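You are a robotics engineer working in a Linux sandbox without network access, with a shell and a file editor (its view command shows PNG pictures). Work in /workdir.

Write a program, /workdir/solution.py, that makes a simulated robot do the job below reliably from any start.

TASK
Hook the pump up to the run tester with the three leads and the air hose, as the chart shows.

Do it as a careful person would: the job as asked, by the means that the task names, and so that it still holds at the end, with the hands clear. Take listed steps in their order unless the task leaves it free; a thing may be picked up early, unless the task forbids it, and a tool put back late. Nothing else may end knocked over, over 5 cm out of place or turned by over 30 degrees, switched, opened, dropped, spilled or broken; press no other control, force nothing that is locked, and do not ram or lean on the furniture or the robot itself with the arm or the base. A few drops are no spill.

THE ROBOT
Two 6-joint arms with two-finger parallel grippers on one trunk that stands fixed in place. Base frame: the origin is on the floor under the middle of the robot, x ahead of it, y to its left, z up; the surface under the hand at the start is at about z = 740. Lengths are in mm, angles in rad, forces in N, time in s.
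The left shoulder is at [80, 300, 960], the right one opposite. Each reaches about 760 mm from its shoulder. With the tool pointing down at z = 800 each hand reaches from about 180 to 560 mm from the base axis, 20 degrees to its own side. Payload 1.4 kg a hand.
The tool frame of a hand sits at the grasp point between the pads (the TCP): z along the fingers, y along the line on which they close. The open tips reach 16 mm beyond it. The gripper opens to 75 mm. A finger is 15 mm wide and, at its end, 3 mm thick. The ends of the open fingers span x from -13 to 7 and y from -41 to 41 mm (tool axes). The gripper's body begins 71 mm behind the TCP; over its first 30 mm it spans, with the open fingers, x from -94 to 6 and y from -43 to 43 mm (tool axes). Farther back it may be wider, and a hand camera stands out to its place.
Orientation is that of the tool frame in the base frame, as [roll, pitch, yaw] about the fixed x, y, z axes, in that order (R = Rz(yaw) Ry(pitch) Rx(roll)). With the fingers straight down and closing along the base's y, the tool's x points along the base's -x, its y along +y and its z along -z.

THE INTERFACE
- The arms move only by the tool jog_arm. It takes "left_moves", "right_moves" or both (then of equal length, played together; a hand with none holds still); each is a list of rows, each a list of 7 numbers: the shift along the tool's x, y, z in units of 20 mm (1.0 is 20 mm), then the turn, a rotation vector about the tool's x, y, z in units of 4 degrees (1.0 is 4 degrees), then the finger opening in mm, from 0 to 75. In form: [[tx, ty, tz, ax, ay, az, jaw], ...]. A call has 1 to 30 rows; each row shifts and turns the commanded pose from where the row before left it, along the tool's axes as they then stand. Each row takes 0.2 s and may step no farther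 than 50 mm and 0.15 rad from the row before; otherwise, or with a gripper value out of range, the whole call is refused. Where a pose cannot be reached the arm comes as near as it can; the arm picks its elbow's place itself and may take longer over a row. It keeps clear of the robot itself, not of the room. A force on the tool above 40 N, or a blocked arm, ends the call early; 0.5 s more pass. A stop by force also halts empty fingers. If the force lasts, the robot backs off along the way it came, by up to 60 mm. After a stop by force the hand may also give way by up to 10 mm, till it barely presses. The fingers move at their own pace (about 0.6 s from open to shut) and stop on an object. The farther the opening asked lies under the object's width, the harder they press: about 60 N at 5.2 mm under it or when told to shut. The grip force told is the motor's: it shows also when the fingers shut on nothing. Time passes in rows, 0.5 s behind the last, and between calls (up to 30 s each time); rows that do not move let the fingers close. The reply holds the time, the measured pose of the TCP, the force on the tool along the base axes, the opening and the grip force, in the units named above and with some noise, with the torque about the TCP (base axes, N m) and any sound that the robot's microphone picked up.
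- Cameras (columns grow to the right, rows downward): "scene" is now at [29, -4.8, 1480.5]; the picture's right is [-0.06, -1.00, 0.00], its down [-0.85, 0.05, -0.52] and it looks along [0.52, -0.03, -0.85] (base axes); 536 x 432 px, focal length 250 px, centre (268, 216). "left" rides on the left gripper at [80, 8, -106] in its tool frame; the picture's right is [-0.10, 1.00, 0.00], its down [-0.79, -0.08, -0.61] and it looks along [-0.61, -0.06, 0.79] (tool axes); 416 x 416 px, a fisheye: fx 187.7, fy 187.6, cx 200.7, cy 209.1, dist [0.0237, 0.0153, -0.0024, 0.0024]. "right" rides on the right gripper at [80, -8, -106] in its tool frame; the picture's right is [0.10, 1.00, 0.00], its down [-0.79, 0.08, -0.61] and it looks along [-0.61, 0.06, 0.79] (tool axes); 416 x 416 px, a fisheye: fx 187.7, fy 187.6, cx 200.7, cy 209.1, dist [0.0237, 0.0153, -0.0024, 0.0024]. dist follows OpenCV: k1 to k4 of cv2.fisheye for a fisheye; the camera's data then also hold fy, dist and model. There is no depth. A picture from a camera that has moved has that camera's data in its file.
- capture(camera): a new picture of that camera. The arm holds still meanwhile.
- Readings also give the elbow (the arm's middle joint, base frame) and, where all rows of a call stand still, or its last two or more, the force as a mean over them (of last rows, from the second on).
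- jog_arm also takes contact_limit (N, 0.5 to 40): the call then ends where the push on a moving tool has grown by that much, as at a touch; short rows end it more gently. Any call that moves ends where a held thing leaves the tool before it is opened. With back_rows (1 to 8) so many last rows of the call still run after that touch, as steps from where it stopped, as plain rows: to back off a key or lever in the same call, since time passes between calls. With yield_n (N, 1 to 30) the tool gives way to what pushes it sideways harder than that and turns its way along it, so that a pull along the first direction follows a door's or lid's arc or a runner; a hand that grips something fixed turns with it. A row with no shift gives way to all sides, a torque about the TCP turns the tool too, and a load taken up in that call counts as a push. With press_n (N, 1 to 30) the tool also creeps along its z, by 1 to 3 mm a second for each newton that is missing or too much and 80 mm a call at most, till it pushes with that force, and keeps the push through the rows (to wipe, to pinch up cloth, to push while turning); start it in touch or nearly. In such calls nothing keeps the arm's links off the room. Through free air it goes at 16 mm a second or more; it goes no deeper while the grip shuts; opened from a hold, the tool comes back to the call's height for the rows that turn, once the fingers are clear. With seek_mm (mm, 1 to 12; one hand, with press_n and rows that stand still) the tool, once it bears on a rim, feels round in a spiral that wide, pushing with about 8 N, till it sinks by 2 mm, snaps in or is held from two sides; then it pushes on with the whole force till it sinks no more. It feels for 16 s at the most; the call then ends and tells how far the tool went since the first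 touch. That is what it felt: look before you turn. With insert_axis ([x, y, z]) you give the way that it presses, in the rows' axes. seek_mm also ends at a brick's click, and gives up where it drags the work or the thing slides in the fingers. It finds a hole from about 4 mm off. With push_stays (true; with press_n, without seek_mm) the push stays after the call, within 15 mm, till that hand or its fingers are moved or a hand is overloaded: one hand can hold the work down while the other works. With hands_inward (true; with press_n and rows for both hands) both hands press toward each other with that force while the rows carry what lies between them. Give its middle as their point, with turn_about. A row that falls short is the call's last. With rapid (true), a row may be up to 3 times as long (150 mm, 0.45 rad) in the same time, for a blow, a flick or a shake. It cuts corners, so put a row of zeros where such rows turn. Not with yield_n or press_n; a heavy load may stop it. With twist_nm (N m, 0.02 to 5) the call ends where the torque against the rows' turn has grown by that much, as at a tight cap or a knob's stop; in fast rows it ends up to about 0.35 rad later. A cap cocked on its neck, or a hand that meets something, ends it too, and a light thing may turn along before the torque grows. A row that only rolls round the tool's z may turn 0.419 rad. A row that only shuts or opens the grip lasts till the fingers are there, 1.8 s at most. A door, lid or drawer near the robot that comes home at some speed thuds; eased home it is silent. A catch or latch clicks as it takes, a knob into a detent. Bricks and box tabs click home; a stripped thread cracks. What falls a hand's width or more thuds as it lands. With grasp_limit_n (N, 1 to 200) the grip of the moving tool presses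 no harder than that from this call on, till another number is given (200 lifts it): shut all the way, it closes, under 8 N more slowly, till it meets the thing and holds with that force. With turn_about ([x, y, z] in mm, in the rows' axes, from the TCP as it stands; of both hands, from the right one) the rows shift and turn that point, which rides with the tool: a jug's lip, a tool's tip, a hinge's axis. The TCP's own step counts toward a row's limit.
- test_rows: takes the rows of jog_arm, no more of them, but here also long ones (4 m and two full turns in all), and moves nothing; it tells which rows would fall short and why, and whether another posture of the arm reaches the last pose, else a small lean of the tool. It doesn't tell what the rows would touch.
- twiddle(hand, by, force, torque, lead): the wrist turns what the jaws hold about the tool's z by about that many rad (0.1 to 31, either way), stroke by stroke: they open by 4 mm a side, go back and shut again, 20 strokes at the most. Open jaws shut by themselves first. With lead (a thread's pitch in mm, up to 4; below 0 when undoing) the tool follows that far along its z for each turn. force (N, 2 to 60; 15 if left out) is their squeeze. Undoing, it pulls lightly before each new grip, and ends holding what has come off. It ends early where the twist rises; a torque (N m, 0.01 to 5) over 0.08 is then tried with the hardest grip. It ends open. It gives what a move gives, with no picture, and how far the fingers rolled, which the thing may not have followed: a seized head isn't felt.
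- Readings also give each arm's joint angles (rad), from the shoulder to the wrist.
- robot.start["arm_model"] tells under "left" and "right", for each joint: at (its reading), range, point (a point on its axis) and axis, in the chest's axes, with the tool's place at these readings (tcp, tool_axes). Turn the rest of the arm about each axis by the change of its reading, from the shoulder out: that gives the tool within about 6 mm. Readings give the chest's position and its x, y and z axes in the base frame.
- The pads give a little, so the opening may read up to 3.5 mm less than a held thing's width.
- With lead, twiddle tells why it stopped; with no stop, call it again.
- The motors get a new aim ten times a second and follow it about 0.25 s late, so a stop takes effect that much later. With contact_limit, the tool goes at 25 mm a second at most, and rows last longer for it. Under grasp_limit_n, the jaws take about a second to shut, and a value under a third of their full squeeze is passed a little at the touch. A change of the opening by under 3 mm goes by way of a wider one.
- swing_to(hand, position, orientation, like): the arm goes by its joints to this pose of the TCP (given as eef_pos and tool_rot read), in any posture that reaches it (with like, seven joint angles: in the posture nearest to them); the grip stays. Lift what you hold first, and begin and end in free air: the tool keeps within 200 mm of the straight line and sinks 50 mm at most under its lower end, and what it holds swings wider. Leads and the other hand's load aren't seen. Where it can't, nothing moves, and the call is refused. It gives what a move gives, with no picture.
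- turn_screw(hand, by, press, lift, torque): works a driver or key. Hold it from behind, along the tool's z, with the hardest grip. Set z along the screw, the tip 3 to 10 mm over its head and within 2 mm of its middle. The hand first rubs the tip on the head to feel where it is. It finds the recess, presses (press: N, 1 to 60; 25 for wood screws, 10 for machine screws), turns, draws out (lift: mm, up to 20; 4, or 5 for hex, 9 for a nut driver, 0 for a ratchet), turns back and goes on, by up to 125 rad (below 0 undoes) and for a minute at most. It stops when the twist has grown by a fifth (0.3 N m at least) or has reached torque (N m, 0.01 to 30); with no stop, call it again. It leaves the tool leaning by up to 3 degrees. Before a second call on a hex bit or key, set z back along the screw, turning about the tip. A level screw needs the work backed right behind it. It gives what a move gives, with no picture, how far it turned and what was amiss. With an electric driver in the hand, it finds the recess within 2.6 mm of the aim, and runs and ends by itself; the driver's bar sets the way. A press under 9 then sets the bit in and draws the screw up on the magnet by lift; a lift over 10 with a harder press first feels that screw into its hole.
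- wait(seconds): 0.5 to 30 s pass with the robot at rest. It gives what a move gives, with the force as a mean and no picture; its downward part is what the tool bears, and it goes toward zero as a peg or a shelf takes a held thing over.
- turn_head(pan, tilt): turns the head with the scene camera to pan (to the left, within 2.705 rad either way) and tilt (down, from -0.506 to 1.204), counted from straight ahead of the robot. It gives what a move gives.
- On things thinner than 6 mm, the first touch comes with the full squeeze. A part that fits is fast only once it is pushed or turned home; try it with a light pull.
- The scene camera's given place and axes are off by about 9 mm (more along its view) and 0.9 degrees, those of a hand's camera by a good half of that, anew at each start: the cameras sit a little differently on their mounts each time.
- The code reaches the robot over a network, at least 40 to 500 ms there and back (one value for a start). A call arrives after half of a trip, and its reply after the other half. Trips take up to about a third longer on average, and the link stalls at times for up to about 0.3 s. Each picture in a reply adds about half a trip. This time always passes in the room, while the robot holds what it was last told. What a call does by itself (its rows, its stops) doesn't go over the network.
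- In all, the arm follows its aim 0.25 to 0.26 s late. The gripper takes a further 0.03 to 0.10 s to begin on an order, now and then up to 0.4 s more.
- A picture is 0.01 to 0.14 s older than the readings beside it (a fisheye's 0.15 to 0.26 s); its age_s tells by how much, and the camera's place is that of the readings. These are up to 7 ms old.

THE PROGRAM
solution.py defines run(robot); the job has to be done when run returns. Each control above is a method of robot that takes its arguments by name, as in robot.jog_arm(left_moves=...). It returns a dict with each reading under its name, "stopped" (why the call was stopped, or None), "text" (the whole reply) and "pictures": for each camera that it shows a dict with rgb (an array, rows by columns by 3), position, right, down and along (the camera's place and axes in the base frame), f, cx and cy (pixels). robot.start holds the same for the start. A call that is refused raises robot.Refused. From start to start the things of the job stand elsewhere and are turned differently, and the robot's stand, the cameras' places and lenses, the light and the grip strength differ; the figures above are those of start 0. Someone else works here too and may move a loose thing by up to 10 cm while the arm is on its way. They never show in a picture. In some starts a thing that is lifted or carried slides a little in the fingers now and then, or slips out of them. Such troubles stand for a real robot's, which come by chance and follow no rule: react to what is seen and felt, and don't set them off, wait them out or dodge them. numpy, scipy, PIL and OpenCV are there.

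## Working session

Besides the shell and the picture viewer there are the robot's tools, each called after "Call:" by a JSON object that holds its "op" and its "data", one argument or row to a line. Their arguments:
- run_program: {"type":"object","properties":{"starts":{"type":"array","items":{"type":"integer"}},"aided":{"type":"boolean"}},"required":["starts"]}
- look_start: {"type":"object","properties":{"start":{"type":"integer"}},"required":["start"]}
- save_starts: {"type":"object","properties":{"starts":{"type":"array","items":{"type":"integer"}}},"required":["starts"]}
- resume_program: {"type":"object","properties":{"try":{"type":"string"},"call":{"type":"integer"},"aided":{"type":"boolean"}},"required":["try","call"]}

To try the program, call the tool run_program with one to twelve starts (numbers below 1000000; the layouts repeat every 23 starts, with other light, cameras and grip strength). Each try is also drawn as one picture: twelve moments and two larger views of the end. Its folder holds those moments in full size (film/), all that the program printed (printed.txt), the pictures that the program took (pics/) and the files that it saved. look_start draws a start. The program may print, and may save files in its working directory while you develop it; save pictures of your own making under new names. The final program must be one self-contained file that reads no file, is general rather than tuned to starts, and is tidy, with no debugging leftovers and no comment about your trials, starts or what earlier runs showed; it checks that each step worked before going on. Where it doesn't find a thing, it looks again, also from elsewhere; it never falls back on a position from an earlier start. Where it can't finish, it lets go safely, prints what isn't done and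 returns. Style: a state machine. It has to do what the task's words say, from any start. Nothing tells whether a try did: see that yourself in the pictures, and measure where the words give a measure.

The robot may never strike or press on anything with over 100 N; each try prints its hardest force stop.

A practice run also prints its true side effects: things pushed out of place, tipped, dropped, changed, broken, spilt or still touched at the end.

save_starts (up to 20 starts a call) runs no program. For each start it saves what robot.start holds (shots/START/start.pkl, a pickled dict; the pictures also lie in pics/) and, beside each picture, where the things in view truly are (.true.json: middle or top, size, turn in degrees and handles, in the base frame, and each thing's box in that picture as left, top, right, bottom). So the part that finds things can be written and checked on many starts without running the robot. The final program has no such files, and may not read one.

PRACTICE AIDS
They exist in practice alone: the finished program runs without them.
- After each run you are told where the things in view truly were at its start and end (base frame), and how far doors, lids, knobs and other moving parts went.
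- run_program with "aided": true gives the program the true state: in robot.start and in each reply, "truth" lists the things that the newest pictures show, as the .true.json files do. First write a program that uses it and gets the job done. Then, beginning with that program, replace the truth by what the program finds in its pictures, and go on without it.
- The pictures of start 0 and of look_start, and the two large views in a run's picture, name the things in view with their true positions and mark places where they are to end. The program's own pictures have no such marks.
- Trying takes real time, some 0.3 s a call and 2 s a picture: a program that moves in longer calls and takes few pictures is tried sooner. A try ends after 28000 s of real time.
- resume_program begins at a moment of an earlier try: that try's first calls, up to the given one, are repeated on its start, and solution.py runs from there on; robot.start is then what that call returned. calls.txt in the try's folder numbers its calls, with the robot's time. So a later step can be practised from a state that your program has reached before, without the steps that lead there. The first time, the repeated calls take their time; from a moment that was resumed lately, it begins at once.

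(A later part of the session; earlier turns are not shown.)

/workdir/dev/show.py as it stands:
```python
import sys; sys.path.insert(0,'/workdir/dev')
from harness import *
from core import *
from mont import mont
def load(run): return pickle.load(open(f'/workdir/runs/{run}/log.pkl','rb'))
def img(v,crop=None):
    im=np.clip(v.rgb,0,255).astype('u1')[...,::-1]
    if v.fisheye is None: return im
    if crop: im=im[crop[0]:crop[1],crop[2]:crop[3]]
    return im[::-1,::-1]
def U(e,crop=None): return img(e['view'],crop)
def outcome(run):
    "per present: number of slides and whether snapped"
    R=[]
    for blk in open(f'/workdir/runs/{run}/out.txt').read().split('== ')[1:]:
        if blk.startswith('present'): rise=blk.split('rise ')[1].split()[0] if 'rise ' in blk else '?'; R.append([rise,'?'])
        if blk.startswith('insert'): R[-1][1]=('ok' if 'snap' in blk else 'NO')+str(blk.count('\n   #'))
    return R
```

```bash
cd /workdir; cat src/c_panel.py src/d_plugs.py; cut -c1-150 src/y_faces.py | head -8; cut -c1-150 src/y_faces.py | tail -22
```

```text
# ------------------------------------------------------------------- panels

class Panel:
    """A front panel.  Its frame is that of its leftmost socket."""

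    def __init__(self, face, left, top, sockets, height, solids):
        picture = cv2.imdecode(np.frombuffer(base64.b64decode(face), np.uint8), cv2.IMREAD_COLOR)
        self.rgb = picture[..., ::-1].astype(np.float32)
        self.left, self.top, self.sockets, self.height, self.solids = left, top, sockets, height, solids
        self.points = self.grid(1)
        self.middle = self.points.mean((0, 1))
        self.pose = None

    def grid(self, step, wide=0, high=0):
        rows, columns = self.rgb.shape[:2]
        z, y = np.meshgrid(self.top - np.arange(-high, rows + high, step),
                           self.left - np.arange(-wide, columns + wide, step), indexing='ij')
        return np.stack([np.zeros_like(y), y, z], -1).astype(float)

    def search(self, view, guesses, wide, high):
        """The best match within wide and high of any guessed pose, and its score."""
        size = view.pixel_size(guesses[len(guesses) // 2][:3, 3])
        step = max(2, int(size))
        face = blur(self.rgb, 0.8 * size)[::step, ::step]
        points = self.grid(step, wide, high)
        best = -1, None
        for guess in guesses:
            scores = cv2.matchTemplate(view.sample(view.rgb, carry(guess, points)), face, cv2.TM_CCOEFF_NORMED)
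            _, score, _, (column, row) = cv2.minMaxLoc(scores)
            if score > best[0]:
                best = score, guess @ shift(0, wide - column * step, high - row * step)
        return best

    def align(self, view, pose, blurs, trust=0.0):
        """Fit the face to the picture; trust holds its turn near the given one."""
        start = pose
        for sigma in blurs:
            image = blur(gray(view.rgb), sigma)
            size = view.pixel_size(carry(pose, self.middle))
            face = blur(gray(self.rgb), np.sqrt(max(0, (sigma ** 2 + 0.4) * size ** 2 - 0.4)))
            down, across = np.gradient(face)
            ridge = cv2.Laplacian(blur(face, 0.8), -1)
            weights = np.ones_like(face)
            for _ in range(12):
                world = carry(pose, self.points)
                seen = view.sample(view.free, world) > 0.99
                if seen.mean() < 0.15:
                    return pose, 0.0
                points, value, weight = self.points[seen], face[seen], weights[seen]
                found = view.sample(image, world, cv2.INTER_CUBIC)[seen]
                plane = np.column_stack([np.ones(len(points)), points[:, 1:] / 100])
                light = np.column_stack([plane * value[:, None], plane, ridge[seen]])
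                for _ in range(2):
                    gains = np.linalg.lstsq(light * weight[:, None], found * weight, rcond=None)[0]
                    error = found - light @ gains
                    spread = 2.2 * np.median(np.abs(error)) + 0.12 * abs(gains[0]) * value.std() + 0.1
                    weight = 1 / (1 + (error / spread) ** 2)
                weights[seen] = weight
                sight = points - (inv(pose) @ view.pose)[:3, 3]
                slope = np.column_stack([np.zeros(len(points)), across[seen], down[seen]])
                slope[:, 0] = -(slope * sight).sum(1) / sight[:, 0]
                slope *= (plane @ gains[:3])[:, None]
                system = np.hstack([slope, np.radians(np.cross(points, slope)), light]) * (weight / spread)[:, None]
                hold = trust * np.eye(3, system.shape[1], 3)
                step = np.linalg.lstsq(np.vstack([system, hold]),
                                       np.r_[error * weight / spread, trust * rotvec(inv(pose) @ start)], rcond=None)[0]
                pose = pose @ shift(*step[:3]) @ turn(*step[3:6])
                if np.abs(step[:6]).max() < 0.02:
                    break
        covariance = np.cov(found, value, aweights=weight)
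        match = covariance[0, 1] / np.sqrt(covariance[0, 0] * covariance[1, 1] + 1e-9)
        return pose, match


def make_panels():
    """Solids are boxes in the panel's frame: x from, to, y from, to, z from, to."""
    pump = Panel(PUMP_FACE, 18, 33, {'U1': 0, 'U2': 28, 'Z2': 56, 'OUT': 88}, 60,
                 [(0, 120, -110, 20, -60, 36), (-10, 125, -162, 62, -60, -46), (8, 120, -160, 52, -60, 170)])
    tester = Panel(TESTER_FACE, 32, 84, {'START': 0, 'LINE': 36, 'NEUTRAL': 72, 'FLOW': 120}, 62,
                   [(0, 190, -158, 36, -62, 90), (15, 110, 30, 60, -62, 0)])
    return pump, tester


# -------------------------------------------------------------------- leads

PIN = 14.0
MAT = np.array([65, 120, 115], np.float32)
MAT_HUE = np.array([-0.478, -0.043], np.float32)


@dataclass(eq=False)
class Lead:
    """A lead or hose: its hue beside the mat's, its plugs' outline and its two sockets."""
    name: str
    hue: tuple
    outline: tuple
    labels: dict
    plugged: set = field(default_factory=set)
    phantoms: list = field(default_factory=list)
    setbacks: int = 0

    @property
    def radius(self):
        return max(self.outline[1])

    @property
    def thickness(self):
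        return 2 * self.outline[1][-1]

    @property
    def wanting(self):
        return [panel for panel in self.labels if panel not in self.plugged]

    def socket(self, panel):
        return panel.pose @ shift(y=-panel.sockets[self.labels[panel]])

    def tint(self, hues):
        """From 0 to 1: how much of this lead's colour each pixel holds."""
        ratio = (hues[..., 0] + 1j * hues[..., 1]) / complex(*self.hue)
        share = np.clip(1.5 * ratio.real - 0.25, 0, 1) * np.clip(2.2 - np.abs(np.angle(ratio)) / 0.17, 0, 1)
        return share.astype(np.float32)


def make_leads(pump, tester):
    """The chart.  An outline is the radius at distances behind the shoulder."""
    banana = (0, 24, 28, 36, 38), (6.5, 6.5, 3, 3, 2)
    coupling = (0, 4, 5, 17, 18, 24, 27, 36), (6.5, 6.5, 8, 8, 6.5, 6.5, 4, 3.5)
    return [Lead('red lead', (1.35, 0.07), banana, {pump: 'U1', tester: 'LINE'}),
            Lead('blue lead', (0.19, 0.76), banana, {pump: 'U2', tester: 'NEUTRAL'}),
            Lead('purple lead', (0.68, 0.6), banana, {pump: 'Z2', tester: 'START'}),
            Lead('air hose', (0.41, -0.72), coupling, {pump: 'OUT', tester: 'FLOW'})]


def hues_of(rgb):
    """Each pixel's colour, less its brightness, counted from the mat's."""
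    return (rgb[..., [0, 2]] - rgb[..., 1:2]) / (rgb.mean(-1, keepdims=True) + 15) - MAT_HUE


def corners(box):
    return np.array(list(product(*np.reshape(box, (3, 2)))), float)


def filled(vertices):
    """Points on all the lines between the corners of a convex part."""
    first, second = np.triu_indices(len(vertices), 1)
    part = np.array([0.25, 0.5, 0.75])[:, None, None]
    points = np.vstack([vertices, *(vertices[first] * part + vertices[second] * (1 - part))])
    return points[np.sort(np.unique(np.round(points / 12), axis=0, return_index=True)[1])]


def blot(mask, pixels):
    cv2.fillConvexPoly(mask, cv2.convexHull(pixels.round().astype(np.int32)), 0)


class Ground:
    """A piece of the table as a view shows it, seen from above at 1 px a mm."""

    def __init__(self, view, low, high, leads, solids):
        self.view, self.low = view, np.round(low)
        y, x = np.mgrid[0:int(high[1] - low[1]), 0:int(high[0] - low[0])]
        points = np.stack([x + self.low[0], y + self.low[1], np.full(x.shape, TABLE + 7)], -1)
        rgb = np.maximum(view.sample(view.rgb, points, cv2.INTER_CUBIC), 0)
        self.seen = view.sample(view.free, points) > 0.99
        green = self.seen & (rgb[..., 1] > 1.3 * rgb[..., 0]) & (np.abs(rgb[..., 2] / (rgb[..., 1] + 1) - 0.96) < 0.2)
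        self.balance = MAT / np.median(rgb[green], 0) if green.sum() > 500 else np.ones(3, np.float32)
        rgb *= self.balance
        hues = hues_of(rgb)
        self.tints = {lead: lead.tint(hues) for lead in leads}
        self.cables = np.max(list(self.tints.values()), 0)
        self.thin = {lead: cv2.morphologyEx(tint, cv2.MORPH_TOPHAT, cv2.getStructuringElement(
            cv2.MORPH_ELLIPSE, (int(lead.thickness + 4) | 1,) * 2)) for lead, tint in self.tints.items()}
        self.metal = np.clip((rgb.min(2) - 75) / 50, 0, 1)
        self.things = (blur(np.linalg.norm(hues, axis=2), 1) > 0.17).astype(np.float32)
        hidden = shaded(view.pose[:3, 3], points[::3, ::3], solids)
        self.open = blur(cv2.resize(1 - hidden.astype(np.float32), x.shape[::-1]), 7)

    def at(self, image, points, beyond=0.0):
        """What a map holds at a 2D array of points."""
        return cv2.remap(image, (points[..., :2] - self.low).astype(np.float32), None, cv2.INTER_LINEAR,
                         borderValue=beyond)

    def space(self, lead=None):
        """The distance from the nearest thing, leaving out a lead."""
        taken = self.things > 0.5
        if lead:
            taken &= cv2.dilate(self.tints[lead], np.ones((9, 9))) < 0.2
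        return cv2.distanceTransform((~taken & self.seen).astype(np.uint8), cv2.DIST_L2, 5)

    def crowding(self, handle, width, opening):
        """From 0 to 1: how much cable lies where the fingertips would come down and close."""
        near = width / 2 + 1.5 + self.view.pixel_size(handle[:3, 3])
        along, across = np.mgrid[-26:-2:2, near:max(near, opening / 2 + 4) + 0.1:1]
        shares = [self.at(self.cables, carry(handle, np.stack([along, side * across, 0 * along], -1))).mean()
                  for side in (1, -1)]
        return min(1.0, 3 * max(shares))

    def plugs(self, lead):
        """The lead's plugs that lie here, as (score, pose), the best first."""
        smooth = blur(self.tints[lead], 4.5)
        peaks = (smooth == cv2.dilate(smooth, np.ones((15, 15)))) & (smooth > 0.33) & (self.open > 0.25)
        crossed = np.max([thin for other, thin in self.thin.items() if other is not lead], 0)
        found = [self.fit_plug(lead, self.low + [column, row], crossed)
                 for row, column in sorted(np.argwhere(peaks), key=lambda peak: -smooth[tuple(peak)])[:14]]
        kept = []
        for score, pose in sorted(found, key=lambda plug: -plug[0]):
            if score > 0.45 and all(distance(pose @ shift(-12), other @ shift(-12)) > 11 for _, other in kept):
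                kept.append((score, pose))
        return kept

    def loose_plugs(self, lead):
        """The likeliest plugs, as many as the lead has loose, less those that a close look has ruled out."""
        return [pose for score, pose in self.plugs(lead)
                if score > 0.6 and all(distance(pose, phantom) > 25 for phantom in lead.phantoms)][:len(lead.wanting)]

    def fit_plug(self, lead, middle, crossed):
        """The best match of a plug near a place; a misfit counts less where a cable plainly crosses."""
        size = self.view.pixel_size(np.r_[middle, TABLE])
        least = self.tints[lead] * self.seen
        most = np.where(self.seen, least - np.float32(max(0, 0.75 - size / 4)) * self.thin[lead], 0.6)
        across, along = np.mgrid[-12:12.1:1.5, -42:16.1:1.5]
        soft = np.hypot(0.55 * size, 0.5) / 1.5
        radius = np.interp(-along, *lead.outline)
        body = blur(np.clip((radius - np.abs(across)) / 1.5 + 0.5, 0, 1) * np.clip(0.5 - along / 1.5, 0, 1), soft).ravel()
        pin = blur(((np.abs(across) < 2.5) & (along > 1) & (along < PIN)).astype(float), soft).ravel()
        pin = pin / pin.sum() - (along.ravel() > 0) / (along > 0).sum()
        weights = np.where((np.abs(across) > lead.radius + 1) | (along < -36), 0.45, 1 + (along > 2)).ravel()
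        local = (along + 12 + 1j * across).ravel()
        place, angle = complex(*middle), 0.0
        for reach, angles in ((5, np.arange(0, 360, 15)), (2.4, np.arange(-9, 10, 3)), (0.8, np.arange(-3, 4))):
            steps = np.linspace(-reach, reach, 5)
            places, angles = (a.ravel() for a in np.meshgrid(place + (steps + 1j * steps[:, None]), angle + angles))
            points = places[:, None] + np.exp(1j * np.radians(angles))[:, None] * local
            points = np.stack([points.real, points.imag], -1)
            misfit = (np.maximum(body - self.at(least, points), 0) ** 2 * (1 - 0.7 * self.at(crossed, points))
                      + np.maximum(self.at(most, points, 0.6) - body, 0) ** 2)
            scores = (0.85 - misfit @ weights / (body ** 2 @ weights)
                      + np.clip(self.at(self.metal, points) @ pin, 0, 0.5) * 0.5)
            best = scores.argmax()
            place, angle = places[best], angles[best]
        return scores[best], shift(place.real, place.imag, TABLE + lead.radius) @ turn(z=angle) @ shift(12)

    def strands(self, lead):
        """Handles along the lead's cable: poses like those of a plug lying in its place."""
        tint = blur(self.tints[lead], 1.5) * (self.open > 0.9)
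        down, across = np.gradient(tint)
        double = blur(across ** 2 - down ** 2, 6) + 2j * blur(across * down, 6)
        straight = np.abs(double) > 0.6 * blur(across ** 2 + down ** 2, 6)
        middles = np.argwhere((tint > 0.25) & straight & (tint >= cv2.dilate(tint, np.ones((3, 3))) - 0.03))
        kept = []
        for row, column in sorted(middles, key=lambda middle: -tint[tuple(middle)]):
            if all(np.hypot(row - other[0], column - other[1]) > 22 for other in kept):
                kept.append((row, column))
        return [shift(*self.low + [column, row], TABLE + lead.thickness / 2)
                @ turn(z=np.angle(double[row, column], deg=True) / 2 + 90) @ shift(12) for row, column in kept]


def seat_of(view, balance, lead, plug):
    """How a held plug lies off its expected pose, by its outline from behind; None if it is not there."""
    z, y = np.mgrid[20:-20:-0.25, 15:-15:-0.25]
    rgb = view.sample(view.rgb, carry(plug, np.stack([0 * z - 12, y, z], -1)), cv2.INTER_CUBIC)
    rgb, core = np.maximum(rgb, 0) * balance, np.hypot(y, z + 1) < 6
    if lead.tint(hues_of(rgb))[core].mean() < 0.3:
        return None
    colour = np.add(lead.hue, MAT_HUE)
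    share = (rgb[..., [0, 2]] - rgb[..., 1:2]) @ colour / (colour @ colour) / (rgb.mean(-1) + 40)
    share = np.clip(share / max(np.percentile(share[core], 30), 0.1), 0, 1).astype(np.float32)
    eye = (inv(plug) @ view.pose)[:3, 3]
    z, y, along = z[24:-24, 12:-12, None], y[24:-24, 12:-12, None], np.arange(0, 30, 2)
    best = -1, None
    for pitch in range(-16, 23, 2):
        tilted = shift(-12) @ turn(y=pitch) @ shift(12)
        sights = carry(tilted, np.outer(along, [-1, 0, 0])) - eye
        scales = (-12 - eye[0]) / sights[:, 0]
        discs = eye + sights * scales[:, None]
        outline = (np.interp(along, *lead.outline) * scales - np.hypot(y - discs[:, 1], z - discs[:, 2])).max(-1)
        for inside in (outline - 0.4, outline, outline + 0.4):
            edge = inside * np.exp(-inside ** 2)
            edge = np.where(edge > 0, edge / edge[edge > 0].sum(), -edge / edge[edge < 0].sum())
            _, score, _, (_, row) = cv2.minMaxLoc(cv2.matchTemplate(share, edge.astype(np.float32), cv2.TM_CCORR))
            score -= 0.07 * (pitch != 0)
            if score > best[0]:
                best = score, shift(z=6 - row / 4) @ tilted
    return best[1]


# --------------------------------------------- the two front panels, 1 px a mm

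PUMP_FACE = """
/9j/4AAQSkZJRgABAQAAAQABAAD/2wBDAAYEBQYFBAYGBQYHBwYIChAKCgkJChQODwwQFxQYGBcUFhYaHSUfGhsjHBYWICwgIyYnKSopGR8tMC0oMCUo
KSj/2wBDAQcHBwoIChMKChMoGhYaKCgoKCgoKCgoKCgoKCgoKCgoKCgoKCgoKCgoKCgoKCgoKCgoKCgoKCgoKCgoKCgoKCj/wAARCAAwAH8DASIAAhEB
AxEB/8QAHAAAAQUBAQEAAAAAAAAAAAAABQABAgMGBAcI/8QAMxAAAQMEAQMCBQMBCQAAAAAAAQIDBAAFBhESEyExB1EUFkFhkxVVcSIXMjVSY4GhscH/
oAbVwNMa1Bo1maZTagl88drdq51SlnreYGbe1GAWXJCgkhsZVjz8KjaFlJS3It/xqd0rKA6nCsGmuau0s5KRIXIKnkeSotq4UHVulxMMoSD3QRgr3as4
pXFUQqul8/s+B/u12Wy/uiD/ALCPyFcE6R9QW28xIbdufU6tDmVDYIxXfLMP2RB/2EfkKv8AqjpE09rUG7eVq8lOSarPDSwg47sORj5h89WlpAMHBHAk
g1Sp0LYg4F7h0kAjivhgnJrSKVCY2nZt/wD8PdZInOO/F7pACQrj6sHkedLCsmmXBdGh3U8tpJQ684nyMc9n18auho21IliVGMmM+FhaVNLAwePIY9dS
Yem4URUwtuPqEoK3oURxzzOcVbIUlpTYJM0GzSnoyu5y04zuvLRzJORzpzz1gZt8CExLktOMnexyy1lZzkZxjj56uU6at7QjiIHIu5SUgskDaB57XDjX
gNH2sL2wqVvRwSve8UDjwHq40KUjFs0uwh5oOSlqcAW44UHxfPg+YGrqDqjTzMfdRZOENqLeyEnOR5qDoy0EJSBJCBzQHThR6z66YdD2QrQsNPBaNrCg
5g5PnoQv4MxqcxvWNsJzjC0lJ7DVG98s59o1bWm2MWxlTccuK2jtKU4rJJqpe+WX9o1llRFkRWJKUiSw06ByC0g4rw702/zQIvuhU/5o9lPi/wDtNfaF
QFcbJEP8sY9wP0pO8cP0XH9wP0qRqG/XKDqHdd2tswspQkNoSsgn6Q51Bk6kvMCPcVLuIkvIeDEdAjDJJGc4Fa0ks9+8kT0ZH9wP0pDZIfntbHuB+lVL
2u7xIDZil1BajlbqUxgcLBx42eQrSWude39TRIsq6NqYcjCQtCGU4yfNmmkWQBZoRJCbbHJHPDI4f8UveOIf5XH9wP0qfriQ/E0renorq2XkrGytBwRx
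FGtpciP0XKlR5K0Sd00d4lXjcSM8aKIsg944votj3A/SjvDG81rY9wP0rMI1Dd7TebpOfmPPWndJYcSpWdyooyFD76g22bcLpdrSy4q8XBpcAuluHK3a
idryiSauktmyXZYaPKtsdPtZH6Ud5InoyP7gfpWggRzG09GbU1LZO9BKJTu8cHHzqqt1Hq+5Wi4vRmrVvWh8m9skg8OOcVNIshCyxB/LI/uB+lTktLSA
A0oAcAAnlSMauuEhpCGobRkrIKfEVs7OMk9vCvFOrryxNSiZbWlR92FqcabVwOCcU0iySA+kYSl0D1A0hW6DgrWD1E1J05qly5Te5bhEMJ4oyEqSQSrJ
4cfVg025fvF/7VZaoWR9459Yvto3rn1ivxU01hJdyuC9SzIrT0wMMpSQGGkqAz9ImvneZ5kvHklFWejFiU1bN5vV/WK/FS7xz6xXbWDYv7/gi/M37a5y
VKSAcZSNrGSPVUGTeblBdUGrima0llMhxQQMoGeI4eqvDH+rZZNrQv8Ap1fjRX8nSt6v6xXbShxw/wARXbXMbPqS5zrm1EWsDuhzfNkJ/g9VdJa+TT7K
9ni+bPNkeOarg5ZMSjHUmeu8c+sV20CkpRyr6RwF+aPZStq2HErAzsnNHzR7KbQhYLnx3JCX3bdGW8OS1Jye2vQXVAc3ggsbedraxxz11V0oq2wWQubQ
UtQt8baWMKOyPG9tKi7JQsLRDZSoDZBAwQOqq3BopbFHtMcjz4cqJPipejyDlaCoiqpmw2FphxlNsUppxISpC5C1Ageomp4paWwBYthjTY6rW0pmYAH0
lRO3gYFVz1gsDm4/ZOxuG902W31pIT1cDVjg0U1MDoimIMBMOFHLbKV7Y2nCs59pqz7+ufUI+81U0lLYLfv655mED76Tv679QjtqpxSEYpbBbG+uE5Md
BPXmqyQ6X31ukBJUc4FMoqXYEI4VFTCZQ4txKEha+ClAcT7al0GvNn8TF5Fbis6QySh/iVbdktzbiltw2ErVnaIQONKxZ4MdtxDEVltDnBYSgAK9tWR5
ZPAU3gRlJBHWDXH+2+P+Te/PshN2yK2tC22W0rQnYSoJAIHUKmJGykClorth8TFhlqguTMsspqmxacKaKcK9JyFPkikpeYFFAJVJrWRcounJL1lRtzAP
FGMmrygHHCqgZPo0m3ubYS5qJtSJG1hO0MEitbRSUfIFpw500UtQHNL1ddXt9IjEWHHUbSVAEhPilPnJNdLNLk0lVuwIaSlpKgKPW0i5xdNS3rG3vJyR
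4gAyarejObfJ2ny5qNtSJIWQnaTgkeytdmkpfFAKKKKgCg0UlCnOem+ZdImn2O9qnUMrXh5bfMCqboInXaSuc3LW87BSAUqcycK9RrrjzTbzZbebS42e
aVDINNjx2Yze7jMttI6kJwK1q4olcj6KU0VkoUtJS1SDvMKKKKoA0lFFQC5ooooBRS0UUAUUUUA2koooANJmiioAJozRRQDSaM0UUAZozRRQBS5oooBK
UUUUB//Z"""
```

```bash
cd /workdir; cat dev/trace_job.py dev/mk.sh dev/brief.py dev/aims.py dev/vw.py dev/sub.py; ls dev runs | head -150
```

```text
"dev wrapper: runs core.Job with logging"
from harness import *
import core, copy
from core import *
def slim(v):
    w=copy.copy(v); w.rgb=v.rgb.astype('u1'); w.free=v.free.astype('u1'); return w
class Enough(BaseException): pass
STATES='find_panels calibrate survey search fish inspect pick lay_down bring measure enter push withdraw release set_aside put_down get_clear verify give_up'.split()
def main(robot,limit=2500,patch=None):
    sys.stdout=open('out.txt','w',buffering=1); spy=Spy(robot); log=[]; t0=time.time(); job=Job(spy); cur=['']; last={}
    if patch: patch(job,spy)
    def pl(p): return f"{p.kind} {p.arm.name} cost {p.cost:.0f} plug {pstr(p.handle)} open {p.opening} lean {np.degrees(np.arcsin(p.grasp[0,2])):.0f} gx {p.grasp[0,3]:.1f} -> {pstr(p.target) if p.target is not None else job.lead.labels[p.panel]}" if p else 'None'
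    def true(P):
        c=(P@shift(-12))[:3,3]; T=[t for t in spy.truth if 'plug' in t['name'] and job.lead.name.split()[0].replace('air','hose') in t['name']]
        if not T: return ''
        t=min(T,key=lambda t:np.linalg.norm(np.array(t['centre'])-c))
        return f"true d {np.array(t['centre'])-c} z {t['centre'][2]} yaw {t.get('yaw')} tilt {t.get('tilt')}"
    def wrap(cls,name,after=None,state=False):
        f=getattr(cls,name)
        def g(*a,**k):
            if state and name=='survey' and spy.t>limit: raise Enough()
            if state: cur[0]=name; print(f'== {name} #{spy.n} t={spy.t:.0f} real={time.time()-t0:.0f}',job.lead.name)
            try: r=f(*a,**k)
            except Exception as e:
                if state and not isinstance(e,Setback): traceback.print_exc(file=sys.stdout)
                raise
            if after: after(r,*a)
            return r
        g.__name__=name; setattr(cls,name,g)
    def keep(v,who):
        log.append(dict(tag=cur[0],view=slim(v),who=who,n=spy.n,truth=spy.truth,lead=job.lead.name,plan=job.plan and {k:(job.panels.index(x) if k=='panel' and x else x) for k,x in vars(job.plan).items() if k!='arm'},
             panels=[p.pose for p in job.panels],arms=[dict(camera=a.camera,bias=a.bias,fit=a.fit,pose=a.pose,angles=a.angles,balance=a.balance,opening=a.opening) for a in job.arms],plugged=[[job.panels.index(p) for p in l.plugged] for l in job.leads],failures=job.planner and list(job.planner.failures)))
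    wrap(Arm,'look',lambda r,s:keep(r,s.name)); wrap(Job,'look_over',lambda r,s:keep(r,'scene'))
    after=dict(
      calibrate=lambda r,s:[print(' ',a.name,len(a.sightings),a.fit,pstr(p.pose),np.abs(a.tip_errors()).max(1),'misfit %.1f'%np.abs(a.misfit()).max()) for a,p in zip(s.arms,s.panels)],
      survey=lambda r,s:r==s.inspect and print('  aim',s.lead.name,pstr(s.aim[1]),s.aim[0].name),
      search=lambda r,s:r==s.inspect and print('  aim',s.lead.name,pstr(s.aim[1]),s.aim[0].name),
      inspect=lambda r,s:(print('  plan',pl(s.plan)),print('  ',true(s.plan.handle))), fish=lambda r,s:print('  plan',pl(s.plan)),
      pick=lambda r,s:print('  opening',s.plan.arm.opening,'grasp',pstr(s.plan.grasp)),
      set_aside=lambda r,s:s.plan.target is not None and print('  aside',pstr(s.plan.target)),
      measure=lambda r,s:print('  socket',pstr(s.socket),'d',(s.socket-s.lead.socket(s.plan.panel))[:3,3],true(s.held())))
    for n in STATES: wrap(Job,n,after.get(n),True)
    wrap(core,'seat_of',lambda r,*a:print('  held','None' if r is None else 'z%.1f/p%.0f'%((r@shift(-12))[2,3],rotvec(r)[1])))
    wrap(Panel,'align',lambda r,*a:cur[0]=='measure' and print('  match %.2f'%r[1]))
    wrap(Arm,'touch_down',lambda r,s,goal:(last.update(goal=goal),print('  touch',(s.pose-goal)[:3,3],rotvec(inv(goal)@s.pose))))
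    wrap(Arm,'press',lambda r,s,*a:cur[0]=='pick' and print('  pressed',(s.pose-last['goal'])[:3,3]))
    wrap(Arm,'approach',lambda r,s,g,w:print('   settled',pstr(inv(job.socket)@job.held())) if cur[0]=='enter' else print('   came',(s.pose-g)[:3,3]))
    wrap(Job,'bear',lambda r,s,sh,F=0:print('   #%d bear'%spy.n,np.array(sh),F,'->',pstr(inv(job.socket)@job.held()),spy.last[s.plan.arm.name+'_force'],s.plan.arm.opening,s.plan.arm.sounds))
    try: job.run()
    except Enough: print('time cap')
    except Exception: traceback.print_exc(file=sys.stdout)
    finally:
        msg=f"real {time.time()-t0:.0f} t {spy.t:.0f} calls {spy.n} pics {spy.npic} plugged {[len(l.plugged) for l in job.leads]} setbacks {[l.setbacks for l in job.leads]} rounds {job.rounds}"
        print(msg); pickle.dump(log,open('log.pkl','wb')); pickle.dump(({a:b for a,b in robot.start.items() if a!='pictures'},spy.log),open('calls.pkl','wb')); sys.stdout.close(); sys.stdout=sys.__stdout__; print(msg)
#!/bin/bash
cd /workdir; python3 dev/build.py
cat > solution.py <<F
import sys; sys.path.insert(0,'/workdir/dev')
import trace_job
def run(robot): trace_job.main(robot,${1:-2500})
F
echo "# $(md5sum dev/core.py)" >> solution.py
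import sys,re,glob
runs=[r.split('/')[-1] for a in sys.argv[1:] for r in sorted(glob.glob(f'/workdir/runs/{a}*' if '_' not in a else f'/workdir/runs/{a}'))]
for run in runs:
    print('#####',run); out=''; F=None
    for l in open(f'/workdir/runs/{run}/out.txt'):
        l=l.rstrip(); f=lambda s:re.sub(r'\[(-?\d+)\.\d (-?\d+)\.\d \d+\.\d \| (-?\d+)\.\d [-\d. ]+\]',r'(\1,\2,\3)',s)
        if l.startswith('== survey'): out+='\n'+l.split()[2]
        elif l.startswith('  aim'): aim=' '+f(l[6:]).replace(' lead','').replace('air ','').replace('left','L').replace('right','R'); out+=' '+aim.split()[0][:4]
        elif l.startswith('  plan'): out+=' '+re.sub(r' open [\d.]+| gx [-\d.]+| plug(?= \()| -> $','',f(l[7:]+' ')).replace('left','L').replace('right','R').replace(' cost ','').replace(' lean 49','').replace('lean ','l').replace(' -> ','>').rstrip('-> ')
        elif l.startswith('  opening'): out+=' o%.0f'%float(l.split()[1])
        elif l.startswith('  aside'): out+=' aside'+f(l[8:])
        elif l.startswith('== release'): out+=f' OK{F}'
        elif l.startswith('== enter'): F=None
        elif l.startswith('== withdraw'): out+=' miss'+last
        elif l.startswith(('== search','== fish','== verify','== put_down')): out+=' '+l.split()[1].upper()
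        elif l.startswith('  held'): out+='' if l.endswith('/p0') else ' '+l[7:]
        elif ' bear ' in l:
            m=re.search(r'\] (\d+) -> \[(\S+) (\S+) (\S+)',l); last='%s(%.0f,%.0f,%.0f)'%(m[1],*map(float,m.groups()[1:]))
            if F is None and l.endswith("'snap']"): F=m[1]
        elif l.startswith('   <'):
            for k in ('thud','pop','blocked','leant','left the tool','above 40','fell short'):
                if k in l: out+=f' <{k}>'
        elif not l.startswith((' ','==')): out+=' !! '+l[:90 if l.startswith('real') else 60]+(aim if l.startswith('inspect') else '')
    print(out.lstrip('\n'))
import sys,re,glob,numpy as np
sys.path.insert(0,'/workdir/dev')
from lib import PUMP
OFF=dict(U1=50,U2=22,Z2=-6,OUT=-38,START=-240,LINE=-276,NEUTRAL=-312,FLOW=-360)
nums=lambda s:[float(x) for x in re.findall(r'-?\d+\.?\d*',s)]
def rows(run):
    px,py=PUMP[int(run.split('start')[1])%23]; R=[]; r=None
    for l in open(f'/workdir/runs/{run}/out.txt'):
        if l.startswith('  plan plug'): arm=l.split()[2][0].upper(); lab=l.split()[-1]; k=0
        elif l.startswith('== measure'): n=int(l.split()[2][1:])
        elif l.startswith('  held'): held=l.split()[1]
        elif l.startswith('  match'): match=l.split()[1]
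        elif l.startswith('  socket') and 'true' in l:
            a=nums(l); S=np.array(a[:3]); d=np.array(a[6:9]); td=np.array(a[9:12]); yaw=(a[13]+180)%180-90; tilt=a[14]
            r=dict(run=run,n=n,arm=arm,lab=lab,k=k,d=d,err=td-(np.array([px-56.5,py+OFF[lab],802])-S),yaw=yaw,tilt=tilt,held=held,match=match,out='?',y=py+OFF[lab],x=px,bears=[],sy=a[3]); R.append(r); k+=1
        elif l.startswith('   settled') and r: r['set']=nums(l)
        elif ' bear ' in l and r: r['bears'].append(nums(l.split('->')[1])[:3])
        elif l.startswith('== withdraw') and r: r['out']='miss'
        elif l.startswith('== release') and r: r['out']='OK'
    return R
if __name__=='__main__':
    np.set_printoptions(precision=1,suppress=True,floatmode='fixed')
    for a in sys.argv[2:]:
      for run in sorted(glob.glob(f'/workdir/runs/{a}*')):
        for r in rows(run.split('/')[-1]):
            if r['k']<=int(sys.argv[1]) or r['out']=='OK': print(r['run'][-2:],r['n'],r['arm'],r['lab'][:4],r['k'],'d',r['d'],'err',r['err'],'yaw %.0f'%r['yaw'],r['match'],'set',np.array(r['set'][:3]),'b0',np.array(r['bears'][0]),r['out'])
"vw.py run n1 n2 ... : ortho views with detections"
import sys; sys.path.insert(0,'/workdir/dev')
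from show import *
def setup(e):
    v=e['view']; v.rgb=v.rgb.astype('f4'); v.free=v.free.astype('f4')
    P=make_panels()
    for p,q in zip(P,e['panels']): p.pose=q
    leads=make_leads(*P)
    for l,pl in zip(leads,e['plugged']): l.plugged={P[i] for i in pl}
    sol=[(p.pose,p.solids) for p in P]+[(l.socket(p),[(-38,0,-8,8,-8,8)]) for l in leads for p in l.plugged]
    return v,P,leads,sol,[l for l in leads if l.name==e['lead']][0]
def ortho(e,c,R=150,res=0.75,say=True,lead=None):
    v,P,leads,sol,own=setup(e); lead=leads[lead] if lead is not None else own
    g=Ground(v,np.subtract(c,300),np.add(c,300),leads,sol); D=g.plugs(lead)
    x,y=np.mgrid[c[0]+R:c[0]-R:-res,c[1]+R:c[1]-R:-res]
    im=v.sample(v.rgb,np.stack([x,y,0*x+747],-1),cv2.INTER_CUBIC)*g.balance
    im=(255*(np.clip(im,0,255)/255)**0.8).astype('u1')[...,::-1].copy()
    px=lambda p:(int((c[1]+R-p[1])/res),int((c[0]+R-p[0])/res))
    for s,p in D:
        a,b=carry(p,[[16,0,0],[28,0,0]]); cv2.arrowedLine(im,px(a),px(b),(255,255,255),1,tipLength=0.4); cv2.putText(im,'%.2f'%s,px(b),0,0.4,(255,255,255))
    if say: print(e['n'],e['tag'],e['who'],'eye',v.pose[:3,3].round(),[(round(s,2),pstr(p)) for s,p in D])
    return im
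if __name__=='__main__':
    ims=[];labs=[]
    for a in sys.argv[1:]:
        if '_start' in a: L=load(a); continue
        f=a.split(','); e=min(L,key=lambda e:abs(e['n']-int(f[0])-0.1))
        if len(f)==1:
            im=U(e)
            if e['who']=='scene': im=cv2.resize(im[130:338,160:368],None,fx=2,fy=2,interpolation=cv2.INTER_CUBIC)
            ims.append(cv2.resize(im,(400,400)))
        else:
            R=int(f[3]) if len(f)>3 else 150; ims.append(ortho(e,(float(f[1]),float(f[2])),R,R/200))
        labs.append(f"{e['n']} {e['tag']} {e['who']}")
    mont(ims,3,'/workdir/v/a.png',1,labs)
def sub(f,*pairs):
    f='/workdir/'+f; s=open(f).read()
    for a,b in pairs:
        assert s.count(a)==1,(f,a,s.count(a)); s=s.replace(a,b)
    open(f,'w').write(s)
dev:
__pycache__
aims.py
ana_fr.py
ana_k.py
ana_k2.py
brief.py
build.py
cand
cands.py
core.py
det
detcache.py
deteval.py
detset.py
exp1.py
exp_fr.py
exp_ins.py
exp_k.py
exp_obs.py
exp_rep.py
harness.py
held.pkl
held.py
kin.py
lib.py
mk.sh
mktpl.py
mont.py
panel.py
perc.py
plot.py
restore.py
seed.pkl
show.py
src_v1
src_v2
sub.py
t1.py
t10.py
t11.py
t12.py
t13.py
t14.py
t15.py
t16.py
t2.py
t20.py
t21.py
t22.py
t23.py
t24.py
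t25.py
t3.py
t30.py
t31.py
t4.py
t40.py
t41.py
t42.py
t5.py
t6.py
t7.py
t8.py
t9.py
tpl1.pkl
tplH.pkl
tpl_pump.pkl
tpl_tester.pkl
trace_job.py
vw.py

runs:
003_start0
004_start1
004_start10
004_start11
004_start12
004_start2
004_start3
004_start4
004_start5
004_start6
004_start7
004_start8
004_start9
005_start0
006_start0
007_start0
007_start13
007_start17
007_start3
007_start7
007_start9
008_start1
009_start1
010_start1
011_start0
011_start1
011_start4
012_start1
012_start3
012_start6
013_start0
014_start0
015_start1
016_start0
016_start1
016_start3
016_start6
017_start0
017_start1
017_start4
017_start5
017_start6
017_start9
018_start0
019_start1
019_start12
019_start4
019_start5
019_start6
019_start9
020_start4
020_start5
020_start6
021_start4
022_start4
023_start5
024_start0
024_start10
024_start11
024_start13
024_start19
024_start2
024_start3
024_start5
024_start6
024_start7
024_start8
024_start9
```

```bash
cd /workdir; python3 dev/brief.py 024_start9 024_start8 024_start10 024_start7 024_start5 024_start13; cat runs/024_start9/out.txt | tail -20; cat dev/harness.py | head -60
```

```text
##### 024_start9
 !! calibrate: the arm fell short !! Not done: the red lead is not in U1. !! Not done: the red lead is not in LINE. !! Not done: the blue lead is not in U2. !! Not done: the blue lead is not in NEUTRAL. !! Not done: the purple lead is not in Z2. !! Not done: the purple lead is not in START. !! Not done: the air hose is not in OUT. !! Not done: the air hose is not in FLOW. !! real 230 t 118 calls 57 pics 24 plugged [0, 0, 0, 0] setbacks [1, 0, 0, 0] rounds 0
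##### 024_start8
#57 purp plug L4 (380,234,-91)>Z2 o11 OK12
#79 purp plug L1 (440,237,-38)>START o11 OK12
#103 hose plug R16 (344,-100,118)>FLOW <leant> <leant> <leant> <blocked> <leant> <leant> !! pick: the fingers came down on something
#115 hose move R44 (343,-99,120) l25>(422,35,30) o14
#133 hose plug R-7 (421,-67,36)>FLOW o14 miss0(-18,3,-10) miss0(-18,1,-9) miss0(-19,2,-10) miss0(-19,-1,-9) miss0(-19,0,-8) miss0(-19,0,-11) !! withdraw: the plug does not go home aside(394,-210,60) !! lay_down: the arm fell short PUT_DOWN
#188 red plug L-7 (375,79,-64)>U1 o11 OK12
#212 red plug L2 (415,97,-64)>LINE o11 OK12
#236 blue move R39 (263,-160,125) l25>(394,-175,60) o11
#251 blue plug R-6 (385,-169,56)>NEUTRAL o11 OK12
#274 blue move R45 (209,-217,145) l20>(394,-140,-60) o11
#290 blue plug L-6 (390,-127,-79)>U2 o11 miss0(-9,4,-7) z-2.8/p22 z4.2/p-16 miss0(-14,4,-6) miss0(-13,5,-6) miss0(-12,2,-6) miss0(-12,4,-4) miss0(-12,4,-7) !! withdraw: the plug does not go home aside(394,-210,-60)
#388 blue plug L109 (400,-205,-76)>U2 o11 OK12
#414 hose plug R3 (363,-51,38)>OUT o14 miss9(-11,-1,-6) miss9(-11,-1,-1) miss9(-11,2,-2) miss9(-10,-2,-4) miss9(-11,-2,-2) miss5(-10,0,-7) !! withdraw: the plug does not go home aside(394,-280,-60)
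#477 hose !! inspect: no plug of the air hose lies here hose (403,-291,-62) L
#491 hose move R41 (326,-220,-22) l25>(394,-175,-60) o14
#507 hose plug L-4 (405,-181,-25)>OUT o13 OK15
#535 hose move L78 (301,-142,-97) l25>(394,245,60) o14
#553 hose !! inspect: no plug of the air hose lies here hose (464,133,-13) L
#558 SEARCH hose !! inspect: no plug of the air hose lies here hose (147,-39,87) R
#568 hose !! inspect: the arm fell short hose (405,214,57) R !! get_clear: the arm does not reach
#572 SEARCH hose !! inspect: no plug of the air hose lies here hose (152,66,-91) R
#585 SEARCH hose !! inspect: no plug of the air hose lies here hose (152,65,-93) R
#597 SEARCH hose !! inspect: no plug of the air hose lies here hose (154,65,-91) R
#609 SEARCH hose !! inspect: no plug of the air hose lies here hose (158,64,-91) R
#621 SEARCH hose !! inspect: no plug of the air hose lies here hose (156,65,-92) R !! time cap !! real 3434 t 1718 calls 633 pics 114 plugged [2, 2, 2, 1] setbacks [0, 1, 0, 14] rounds 25
##### 024_start10
#58 purp move L73 (476,126,-110) l-20>(394,70,-60) o12
#74 purp move L34 (396,79,-102) l0>(394,0,-60) o11
#91 purp plug L-6 (389,0,-65)>Z2 o11 OK12
#115 purp plug L1 (439,128,-44)>START o0 <left the tool> !! bring: stopped in row 2 (left hand): the held thing left the
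#129 purp plug L46 (447,124,-47)>START o10 OK12
#152 blue plug R-5 (455,-88,62)>NEUTRAL o11 OK12
#176 blue pull R237 (388,-224,47) l0>(450,-315,47) !! pick: the fingers shut to 0.1 mm
#190 blue pull R272 (389,-223,48) l0>(450,-315,48) !! pick: the fingers shut to 0.1 mm
#204 blue pull R362 (390,-218,51) l0>(422,-315,51) !! pick: the fingers shut to 0.3 mm
#218 blue pull R347 (379,-231,35) l0>(450,-315,35) o2
#235 blue !! inspect: no way to grasp the blue lead blue (478,-109,69) L
#245 blue move R73 (454,-237,117) l0>(394,-35,-30) !! pick: the fingers shut to 6.0 mm
#260 blue !! inspect: no plug of the blue lead lies here blue (626,-280,-92) R
#266 hose plug R-5 (349,-96,113)>FLOW o14 OK18
#291 hose plug R3 (405,-83,90)>OUT o14 miss9(-11,-2,-2) miss9(-11,-2,-4) miss9(-11,2,-4) miss9(-11,-2,-6) OK15
#343 red move L42 (343,263,-125) l0>(394,245,60) o11
#364 red plug L60 (391,246,54)>U1 o12 OK12
#387 red move L50 (298,300,142) l20>(422,280,60) o11
#402 red plug L10 (413,284,77)>LINE o11 OK12
#435 blue !! inspect: no plug of the blue lead lies here blue (443,-263,-99) R
#440 blue !! inspect: no plug of the blue lead lies here blue (448,-223,85) R
#447 SEARCH blue pull R257 (479,-289,83) l20>(478,-315,83) o2
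#475 blue !! inspect: no way to grasp the blue lead blue (470,-131,90) R
#481 SEARCH FISH pull R171 (431,-292,48) l0>(478,-315,48) o2
#510 blue !! inspect: no way to grasp the blue lead blue (469,-130,96) R
#516 blue !! inspect: no way to grasp the blue lead blue (475,-198,100) R
#525 SEARCH FISH !! fish: no way to grasp the blue lead
#545 SEARCH FISH pull R191 (510,-302,80) l20>(478,-315,80) o2
#575 blue !! inspect: no way to grasp the blue lead blue (470,-140,93) R
#581 blue !! inspect: no way to grasp the blue lead blue (475,-198,58) R
#590 !! Not done: the blue lead is not in U2. !! real 2661 t 1539 calls 592 pics 127 plugged [2, 1, 2, 2] setbacks [0, 14, 1, 0] rounds 31
##### 024_start7
#58 purp move L83 (481,328,-125) l20>(422,245,60) o11
#76 purp plug L-7 (424,347,85)>Z2 o11 OK12
#101 purp plug L32 (453,242,31)>START o11 !! measure: the plug sits too far askew aside(478,0,-30)
#120 purp plug R-2 (485,5,-26)>START o12 z3.8/p20 OK15
#148 hose pull R114 (491,-189,105) l20>(310,-175,105) o5
#166 hose pull R95 (481,-137,56)>(366,-175,56) o4
#183 hose plug R-5 (407,-112,56)>FLOW o14 OK15
#206 hose move R35 (330,-77,73) l0>(394,-35,0) o14
#222 hose plug L-6 (395,-22,22)>OUT o14 OK15
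#244 red plug L7 (350,200,-102)>U1 o11 OK12
#265 red move L41 (305,209,-105) l0>(394,210,-60) o11
#281 red plug L1 (393,213,-64)>LINE o11 OK12
#304 blue plug R-4 (314,-72,56)>NEUTRAL o11 OK12
#326 blue move R44 (266,-45,61) l0>(450,-245,-60) o11
#342 blue !! inspect: no plug of the blue lead lies here blue (449,-245,-87) R
#356 SEARCH FISH pull R138 (341,-215,46) l0>(338,-35,46) o2
#384 blue plug L-8 (434,-151,-75)>U2 o11 miss0(-10,2,-6) miss0(-11,1,-4) miss0(-9,4,-5) miss0(-11,-2,-3) miss0(-0,2,4) miss0(-8,0,-7) !! withdraw: the plug does not go home aside(394,-175,-60)
#467 blue plug L17 (398,-177,-70)>U2 o11 miss0(-13,2,-5) miss0(-1,1,3) miss0(-1,2,3) miss0(-12,-1,-6) miss0(-1,2,3) miss0(-11,1,-7) !! withdraw: the plug does not go home aside(394,245,-60)
#550 blue plug L42 (379,284,-57)>U2 o11 OK12
#572 VERIFY !! All eight plugs are home. !! real 2862 t 1400 calls 579 pics 96 plugged [2, 2, 2, 2] setbacks [0, 3, 1, 0] rounds 20
##### 024_start5
#56 blue pull R259 (499,-199,98) l20>(282,-105,98) !! pick: the fingers shut to 0.0 mm
#69 blue pull R304 (499,-202,99) l20>(282,-105,99) !! pick: the fingers shut to 0.1 mm
#83 blue pull L150 (485,-70,95) l-49>(366,70,95) o1
#100 blue !! inspect: no plug of the blue lead lies here blue (526,-22,78) L
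#111 purp plug L-8 (480,376,-56)>Z2 o11 OK12
#134 purp plug L-1 (450,352,6)>START o11 OK12
#157 red plug L-10 (399,253,-82)>U1 o11 OK12
#179 red plug L0 (355,244,-82)>LINE o11 OK9
#202 hose plug R-1 (341,-24,118)>FLOW o13 OK15
#227 hose pull R117 (398,-62,108) l0>(394,-175,108) o4
#243 hose move R39 (354,-86,141) l0>(422,-70,-60) o14
#263 hose plug L-4 (413,-65,-88)>OUT o14 miss0(-8,3,1) miss0(-11,4,-6) miss0(-12,4,-5) miss0(-12,1,-8) miss0(-3,2,4) miss0(-11,3,-7) !! withdraw: the plug does not go home aside(394,-175,-60)
#357 SEARCH hose pull L131 (331,-89,178) l0>(338,35,178) o4
#386 hose plug L20 (432,7,-33)>OUT o14 !! bring: the arm fell short aside(394,-175,-60) !! lay_down: the arm fell short PUT_DOWN
#406 hose plug L76 (269,-42,-132)>OUT !! pick: the fingers shut to 5.2 mm
#421 hose pull R127 (329,64,54) l0>(338,-210,54) o4
#438 hose !! inspect: no plug of the air hose lies here hose (431,-190,38) R
#443 hose plug L19 (423,-165,12)>OUT !! pick: the fingers came down on something
#455 hose move R61 (413,-164,12) l0>(394,-105,-30) o14
#471 hose plug L19 (390,-108,-32)>OUT o14 OK22
#498 blue plug R0 (461,-134,-57)>NEUTRAL !! pick: the fingers came down on something
#513 blue pull R94 (371,11,112) l0>(366,-105,112) o2
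#530 blue move R39 (463,-136,-54) l0>(422,-175,-60) o11
#548 blue plug L-9 (312,-139,-80)>U2 o11 OK15
#574 blue move R92 (423,-178,-101) l0>(394,-35,-30) o11
#590 blue plug R-3 (384,-33,9)>NEUTRAL o11 miss9(-10,0,-6) OK12 !! time cap !! real 3401 t 1723 calls 621 pics 97 plugged [2, 2, 2, 2] setbacks [0, 4, 0, 6] rounds 26
##### 024_start13
#54 purp pull L110 (568,574,54) l25>(282,420,54) o0
#68 purp plug L-9 (567,422,-50)>Z2 o11 OK12
#91 purp plug L42 (350,328,-44)>START o11 OK15
#114 hose plug R17 (507,-124,91)>FLOW o13 miss0(-14,1,-8) OK15
#143 hose plug L10 (492,-171,-54)>OUT !! pick: the fingers came down on something
#156 hose move R31 (482,-159,-53) l0>(450,-245,-60) o14
#172 hose !! inspect: no plug of the air hose lies here hose (446,-255,-63) L
#186 hose !! inspect: no plug of the air hose lies here hose (409,-173,111) R
#199 hose !! inspect: no plug of the air hose lies here hose (409,-172,111) R
#212 hose !! inspect: no plug of the air hose lies here hose (425,-98,176) R
#218 hose !! inspect: no plug of the air hose lies here hose (409,-173,112) R
#233 red move L34 (355,278,-95) l25>(422,315,-30) o11
#249 red plug L-9 (423,314,-30)>U1 o11 OK15
#272 red move L43 (310,280,-94) l25>(394,350,-30) o11
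#287 red plug L-1 (397,346,-24)>LINE o12 OK12
#310 blue plug R-2 (417,-101,81)>NEUTRAL o11 OK15
#334 blue move R44 (376,-92,63) l0>(394,0,0) o11
#352 blue plug L-10 (388,-3,-10)>U2 o11 OK15
#374 hose plug L-4 (442,-160,-75)>OUT o14 miss0(1,3,1) miss0(2,1,0) miss0(2,2,0) miss0(-10,-0,-5) miss0(2,1,0) miss0(3,2,-0) !! withdraw: the plug does not go home aside(394,-210,-60)
#471 hose plug L18 (381,-178,-53)>OUT o14 OK15
#497 VERIFY !! All eight plugs are home. !! real 2726 t 1428 calls 504 pics 93 plugged [2, 2, 2, 2] setbacks [0, 0, 0, 7] rounds 21
== find_panels #0 t=0 real=0 red lead
== calibrate #5 t=10 real=18 red lead
calibrate: the arm fell short
== give_up #55 t=111 real=219 red lead
Not done: the red lead is not in U1.
Not done: the red lead is not in LINE.
Not done: the blue lead is not in U2.
Not done: the blue lead is not in NEUTRAL.
Not done: the purple lead is not in Z2.
Not done: the purple lead is not in START.
Not done: the air hose is not in OUT.
Not done: the air hose is not in FLOW.
real 230 t 118 calls 57 pics 24 plugged [0, 0, 0, 0] setbacks [1, 0, 0, 0] rounds 0
import os; os.environ['OPENBLAS_NUM_THREADS']='1'
import sys,pickle,warnings,time,traceback; warnings.simplefilter('ignore')
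import numpy as np
np.set_printoptions(suppress=True,linewidth=220,precision=1)
def pstr(T):
    from scipy.spatial.transform import Rotation
    return f"[{T[0,3]:.1f} {T[1,3]:.1f} {T[2,3]:.1f} | {' '.join('%.1f'%a for a in Rotation.from_matrix(T[:3,:3]).as_euler('ZYX',degrees=True))}]"
class Spy:
    def __init__(s,robot):
        s.robot=robot; s.start=robot.start; s.Refused=robot.Refused; s.log=[]; s.n=0; s.truth={}; s.eat(robot.start); s.npic=0; s.t=0
    def eat(s,r):
        if r.get('truth'): s.truth=r['truth']
    def __getattr__(s,k):
        f=getattr(s.robot,k)
        def g(**kw):
            r=f(**kw); s.last=r; s.n+=1; s.eat(r); s.t=r.get('t',s.t)
            if k=='capture': s.npic+=1
            s.log.append((k,kw,{a:b for a,b in r.items() if a not in ('pictures','truth')}))
            extra=[l for l in r['text'].split('\n') if not l.startswith(('t:','left_','right_','chest','head','left joints allow','right joints allow','stops so far'))]
            if k!='capture' and (r['stopped'] or extra): print('   <',s.n,k,{a:b for a,b in kw.items() if 'moves' not in a},extra)
            return r
        return g
def tri(spy,name):
    return [t for t in spy.truth if t['name']==name]
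```

```bash
cd /workdir; cat dev/t42.py; python3 - <<'E'
import pickle,numpy as np
np.set_printoptions(precision=2,suppress=True,linewidth=200)
st,L=pickle.load(open('runs/024_start9/calls.pkl','rb'))
for i,(k,kw,r) in enumerate(L):
    if i>=46: print(i+1,k,len(kw.get('right_moves',[])),r.get('t'),r.get('right_eef_pos'),r.get('right_joint angles'),r.get('right_force'),r.get('stopped'))
print(L[54][2]['text'])
print(st['arm_model']['right']['range'])
E
ls runs/024_start9 runs/024_start9/film; tail -30 runs/024_start9/printed.txt
```

```text
from show import *
st,log=pickle.load(open(f'/workdir/runs/{sys.argv[1]}/calls.pkl','rb')); name=sys.argv[2]; lo,hi=map(int,sys.argv[3:5])
ch=Chain(st['arm_model'][name],np.array(st['chest position']))
def rd(r):
    T=shift(*r[name+'_eef_pos']); T[:3,:3]=Rotation.from_euler('xyz',r[name+'_tool_rot']).as_matrix(); return T
C=rd(st)
for n,(k,kw,r) in enumerate(log,1):
    if k!='jog_arm' or name+'_moves' not in kw: continue
    for row in kw[name+'_moves']: C=C@shift(*np.array(row[:3])*20)@turn(*np.array(row[3:6])*4)
    M=rd(r); raw=np.array(r[name+'_joint angles'])[Chain.JOINTS]
    if r['stopped']: C=M
    qc=ch.solve(C[None],raw)[0][0]
    if lo<=n<=hi: print(n,len(kw[name+'_moves']),'STOP' if r['stopped'] else '','pos',(M-C)[:3,3],'rot',rotvec(M@inv(C))*17.45,'q',1000*(raw-qc))
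47 jog_arm 15 94.5 [451.1, -106.4, 915.5] [0.62, 0.271, 0.0, 1.93, 0.265, 1.963, -0.15] [0.4, 1.3, 0.1] None
48 capture 0 None None None None None
49 jog_arm 12 98.7 [440.4, -86.2, 892.4] [0.717, 0.246, 0.0, 2.316, -0.424, 2.213, 0.295] [-0.5, -0.5, 0.7] None
50 capture 0 None None None None None
51 jog_arm 12 102.6 [441.1, -82.4, 931.3] [0.581, 0.412, 0.0, 1.543, 0.763, 1.855, 0.469] [-1.3, -0.2, 0.4] None
52 capture 0 None None None None None
53 jog_arm 14 107.4 [389.8, 206.0, 903.3] [1.117, 1.196, 0.0, 0.389, 1.012, 2.201, 0.705] [1.5, 1.6, 1.0] None
54 capture 0 None None None None None
55 jog_arm 8 110.8 [385.7, 151.4, 879.5] [1.019, 0.73, 0.0, 1.354, 0.37, 1.883, 0.244] [-0.9, -2.7, -1.2] None
56 jog_arm 30 117.5 [200.0, -528.0, 990.8] [-1.028, -0.12, 0.0, 1.887, 1.084, 1.529, -0.108] [1.4, -1.4, 1.7] None
57 jog_arm 1 118.3 [199.9, -528.1, 990.6] [-1.03, -0.12, 0.0, 1.887, 1.084, 1.529, -0.108] [0.2, -1.2, -0.5] None
t: 110.8
left_eef_pos: [198.0, 526.6, 996.5]
left_tool_rot: [-3.08, 0.279, -2.147]
left_force: [-0.3, -0.4, 0.1]
left_mean force: [-0.32, -0.17, 0.3]
left_wrist_torque: [-0.02, 0.0, -0.04]
left_opening: 75.1
left_grasp_force: 0.1
left_joint angles: [-1.061, -0.11, 0.0, 1.854, 1.124, 1.492, -0.065]
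left_elbow: [54.6, 290.7, 1224.3]
right_eef_pos: [385.7, 151.4, 879.5]
right_tool_rot: [-3.037, 0.738, -2.438]
right_force: [-0.9, -2.7, -1.2]
right_mean force: [0.66, 2.08, -1.18]
right_wrist_torque: [-0.04, -0.02, 0.0]
right_opening: 74.7
right_grasp_force: 0.2
right_joint angles: [1.019, 0.73, 0.0, 1.354, 0.37, 1.883, 0.244]
right_elbow: [161.5, -133.3, 1159.0]
right joints allow a turn about the tool's z of: [1.745, -2.269]
chest position: [0.1, 0.0, 960.0]
chest axes: [[1.0, 0.0, 0.0], [0.0, 1.0, 0.0], [0.0, 0.0, 1.0]]
head pan, tilt: [0.264, 1.086]
[[-2.58309, 3.01942], [-1.53589, 2.05949], [0.0, 0.0], [0.03491, 3.05433], [-1.53589, 1.53589], [0.03491, 3.10669], [-2.05949, 2.05949]]
runs/024_start9:
calls.pkl
calls.txt
film
film.png
log.pkl
out.txt
pics
printed.txt
solution.py

runs/024_start9/film:
00_0s.png
01_10s.png
02_17s.png
03_33s.png
04_48s.png
05_56s.png
06_69s.png
07_75s.png
08_90s.png
09_103s.png
10_111s.png
11_118s.png
real 230 t 118 calls 57 pics 24 plugged [0, 0, 0, 0] setbacks [1, 0, 0, 0] rounds 0
```

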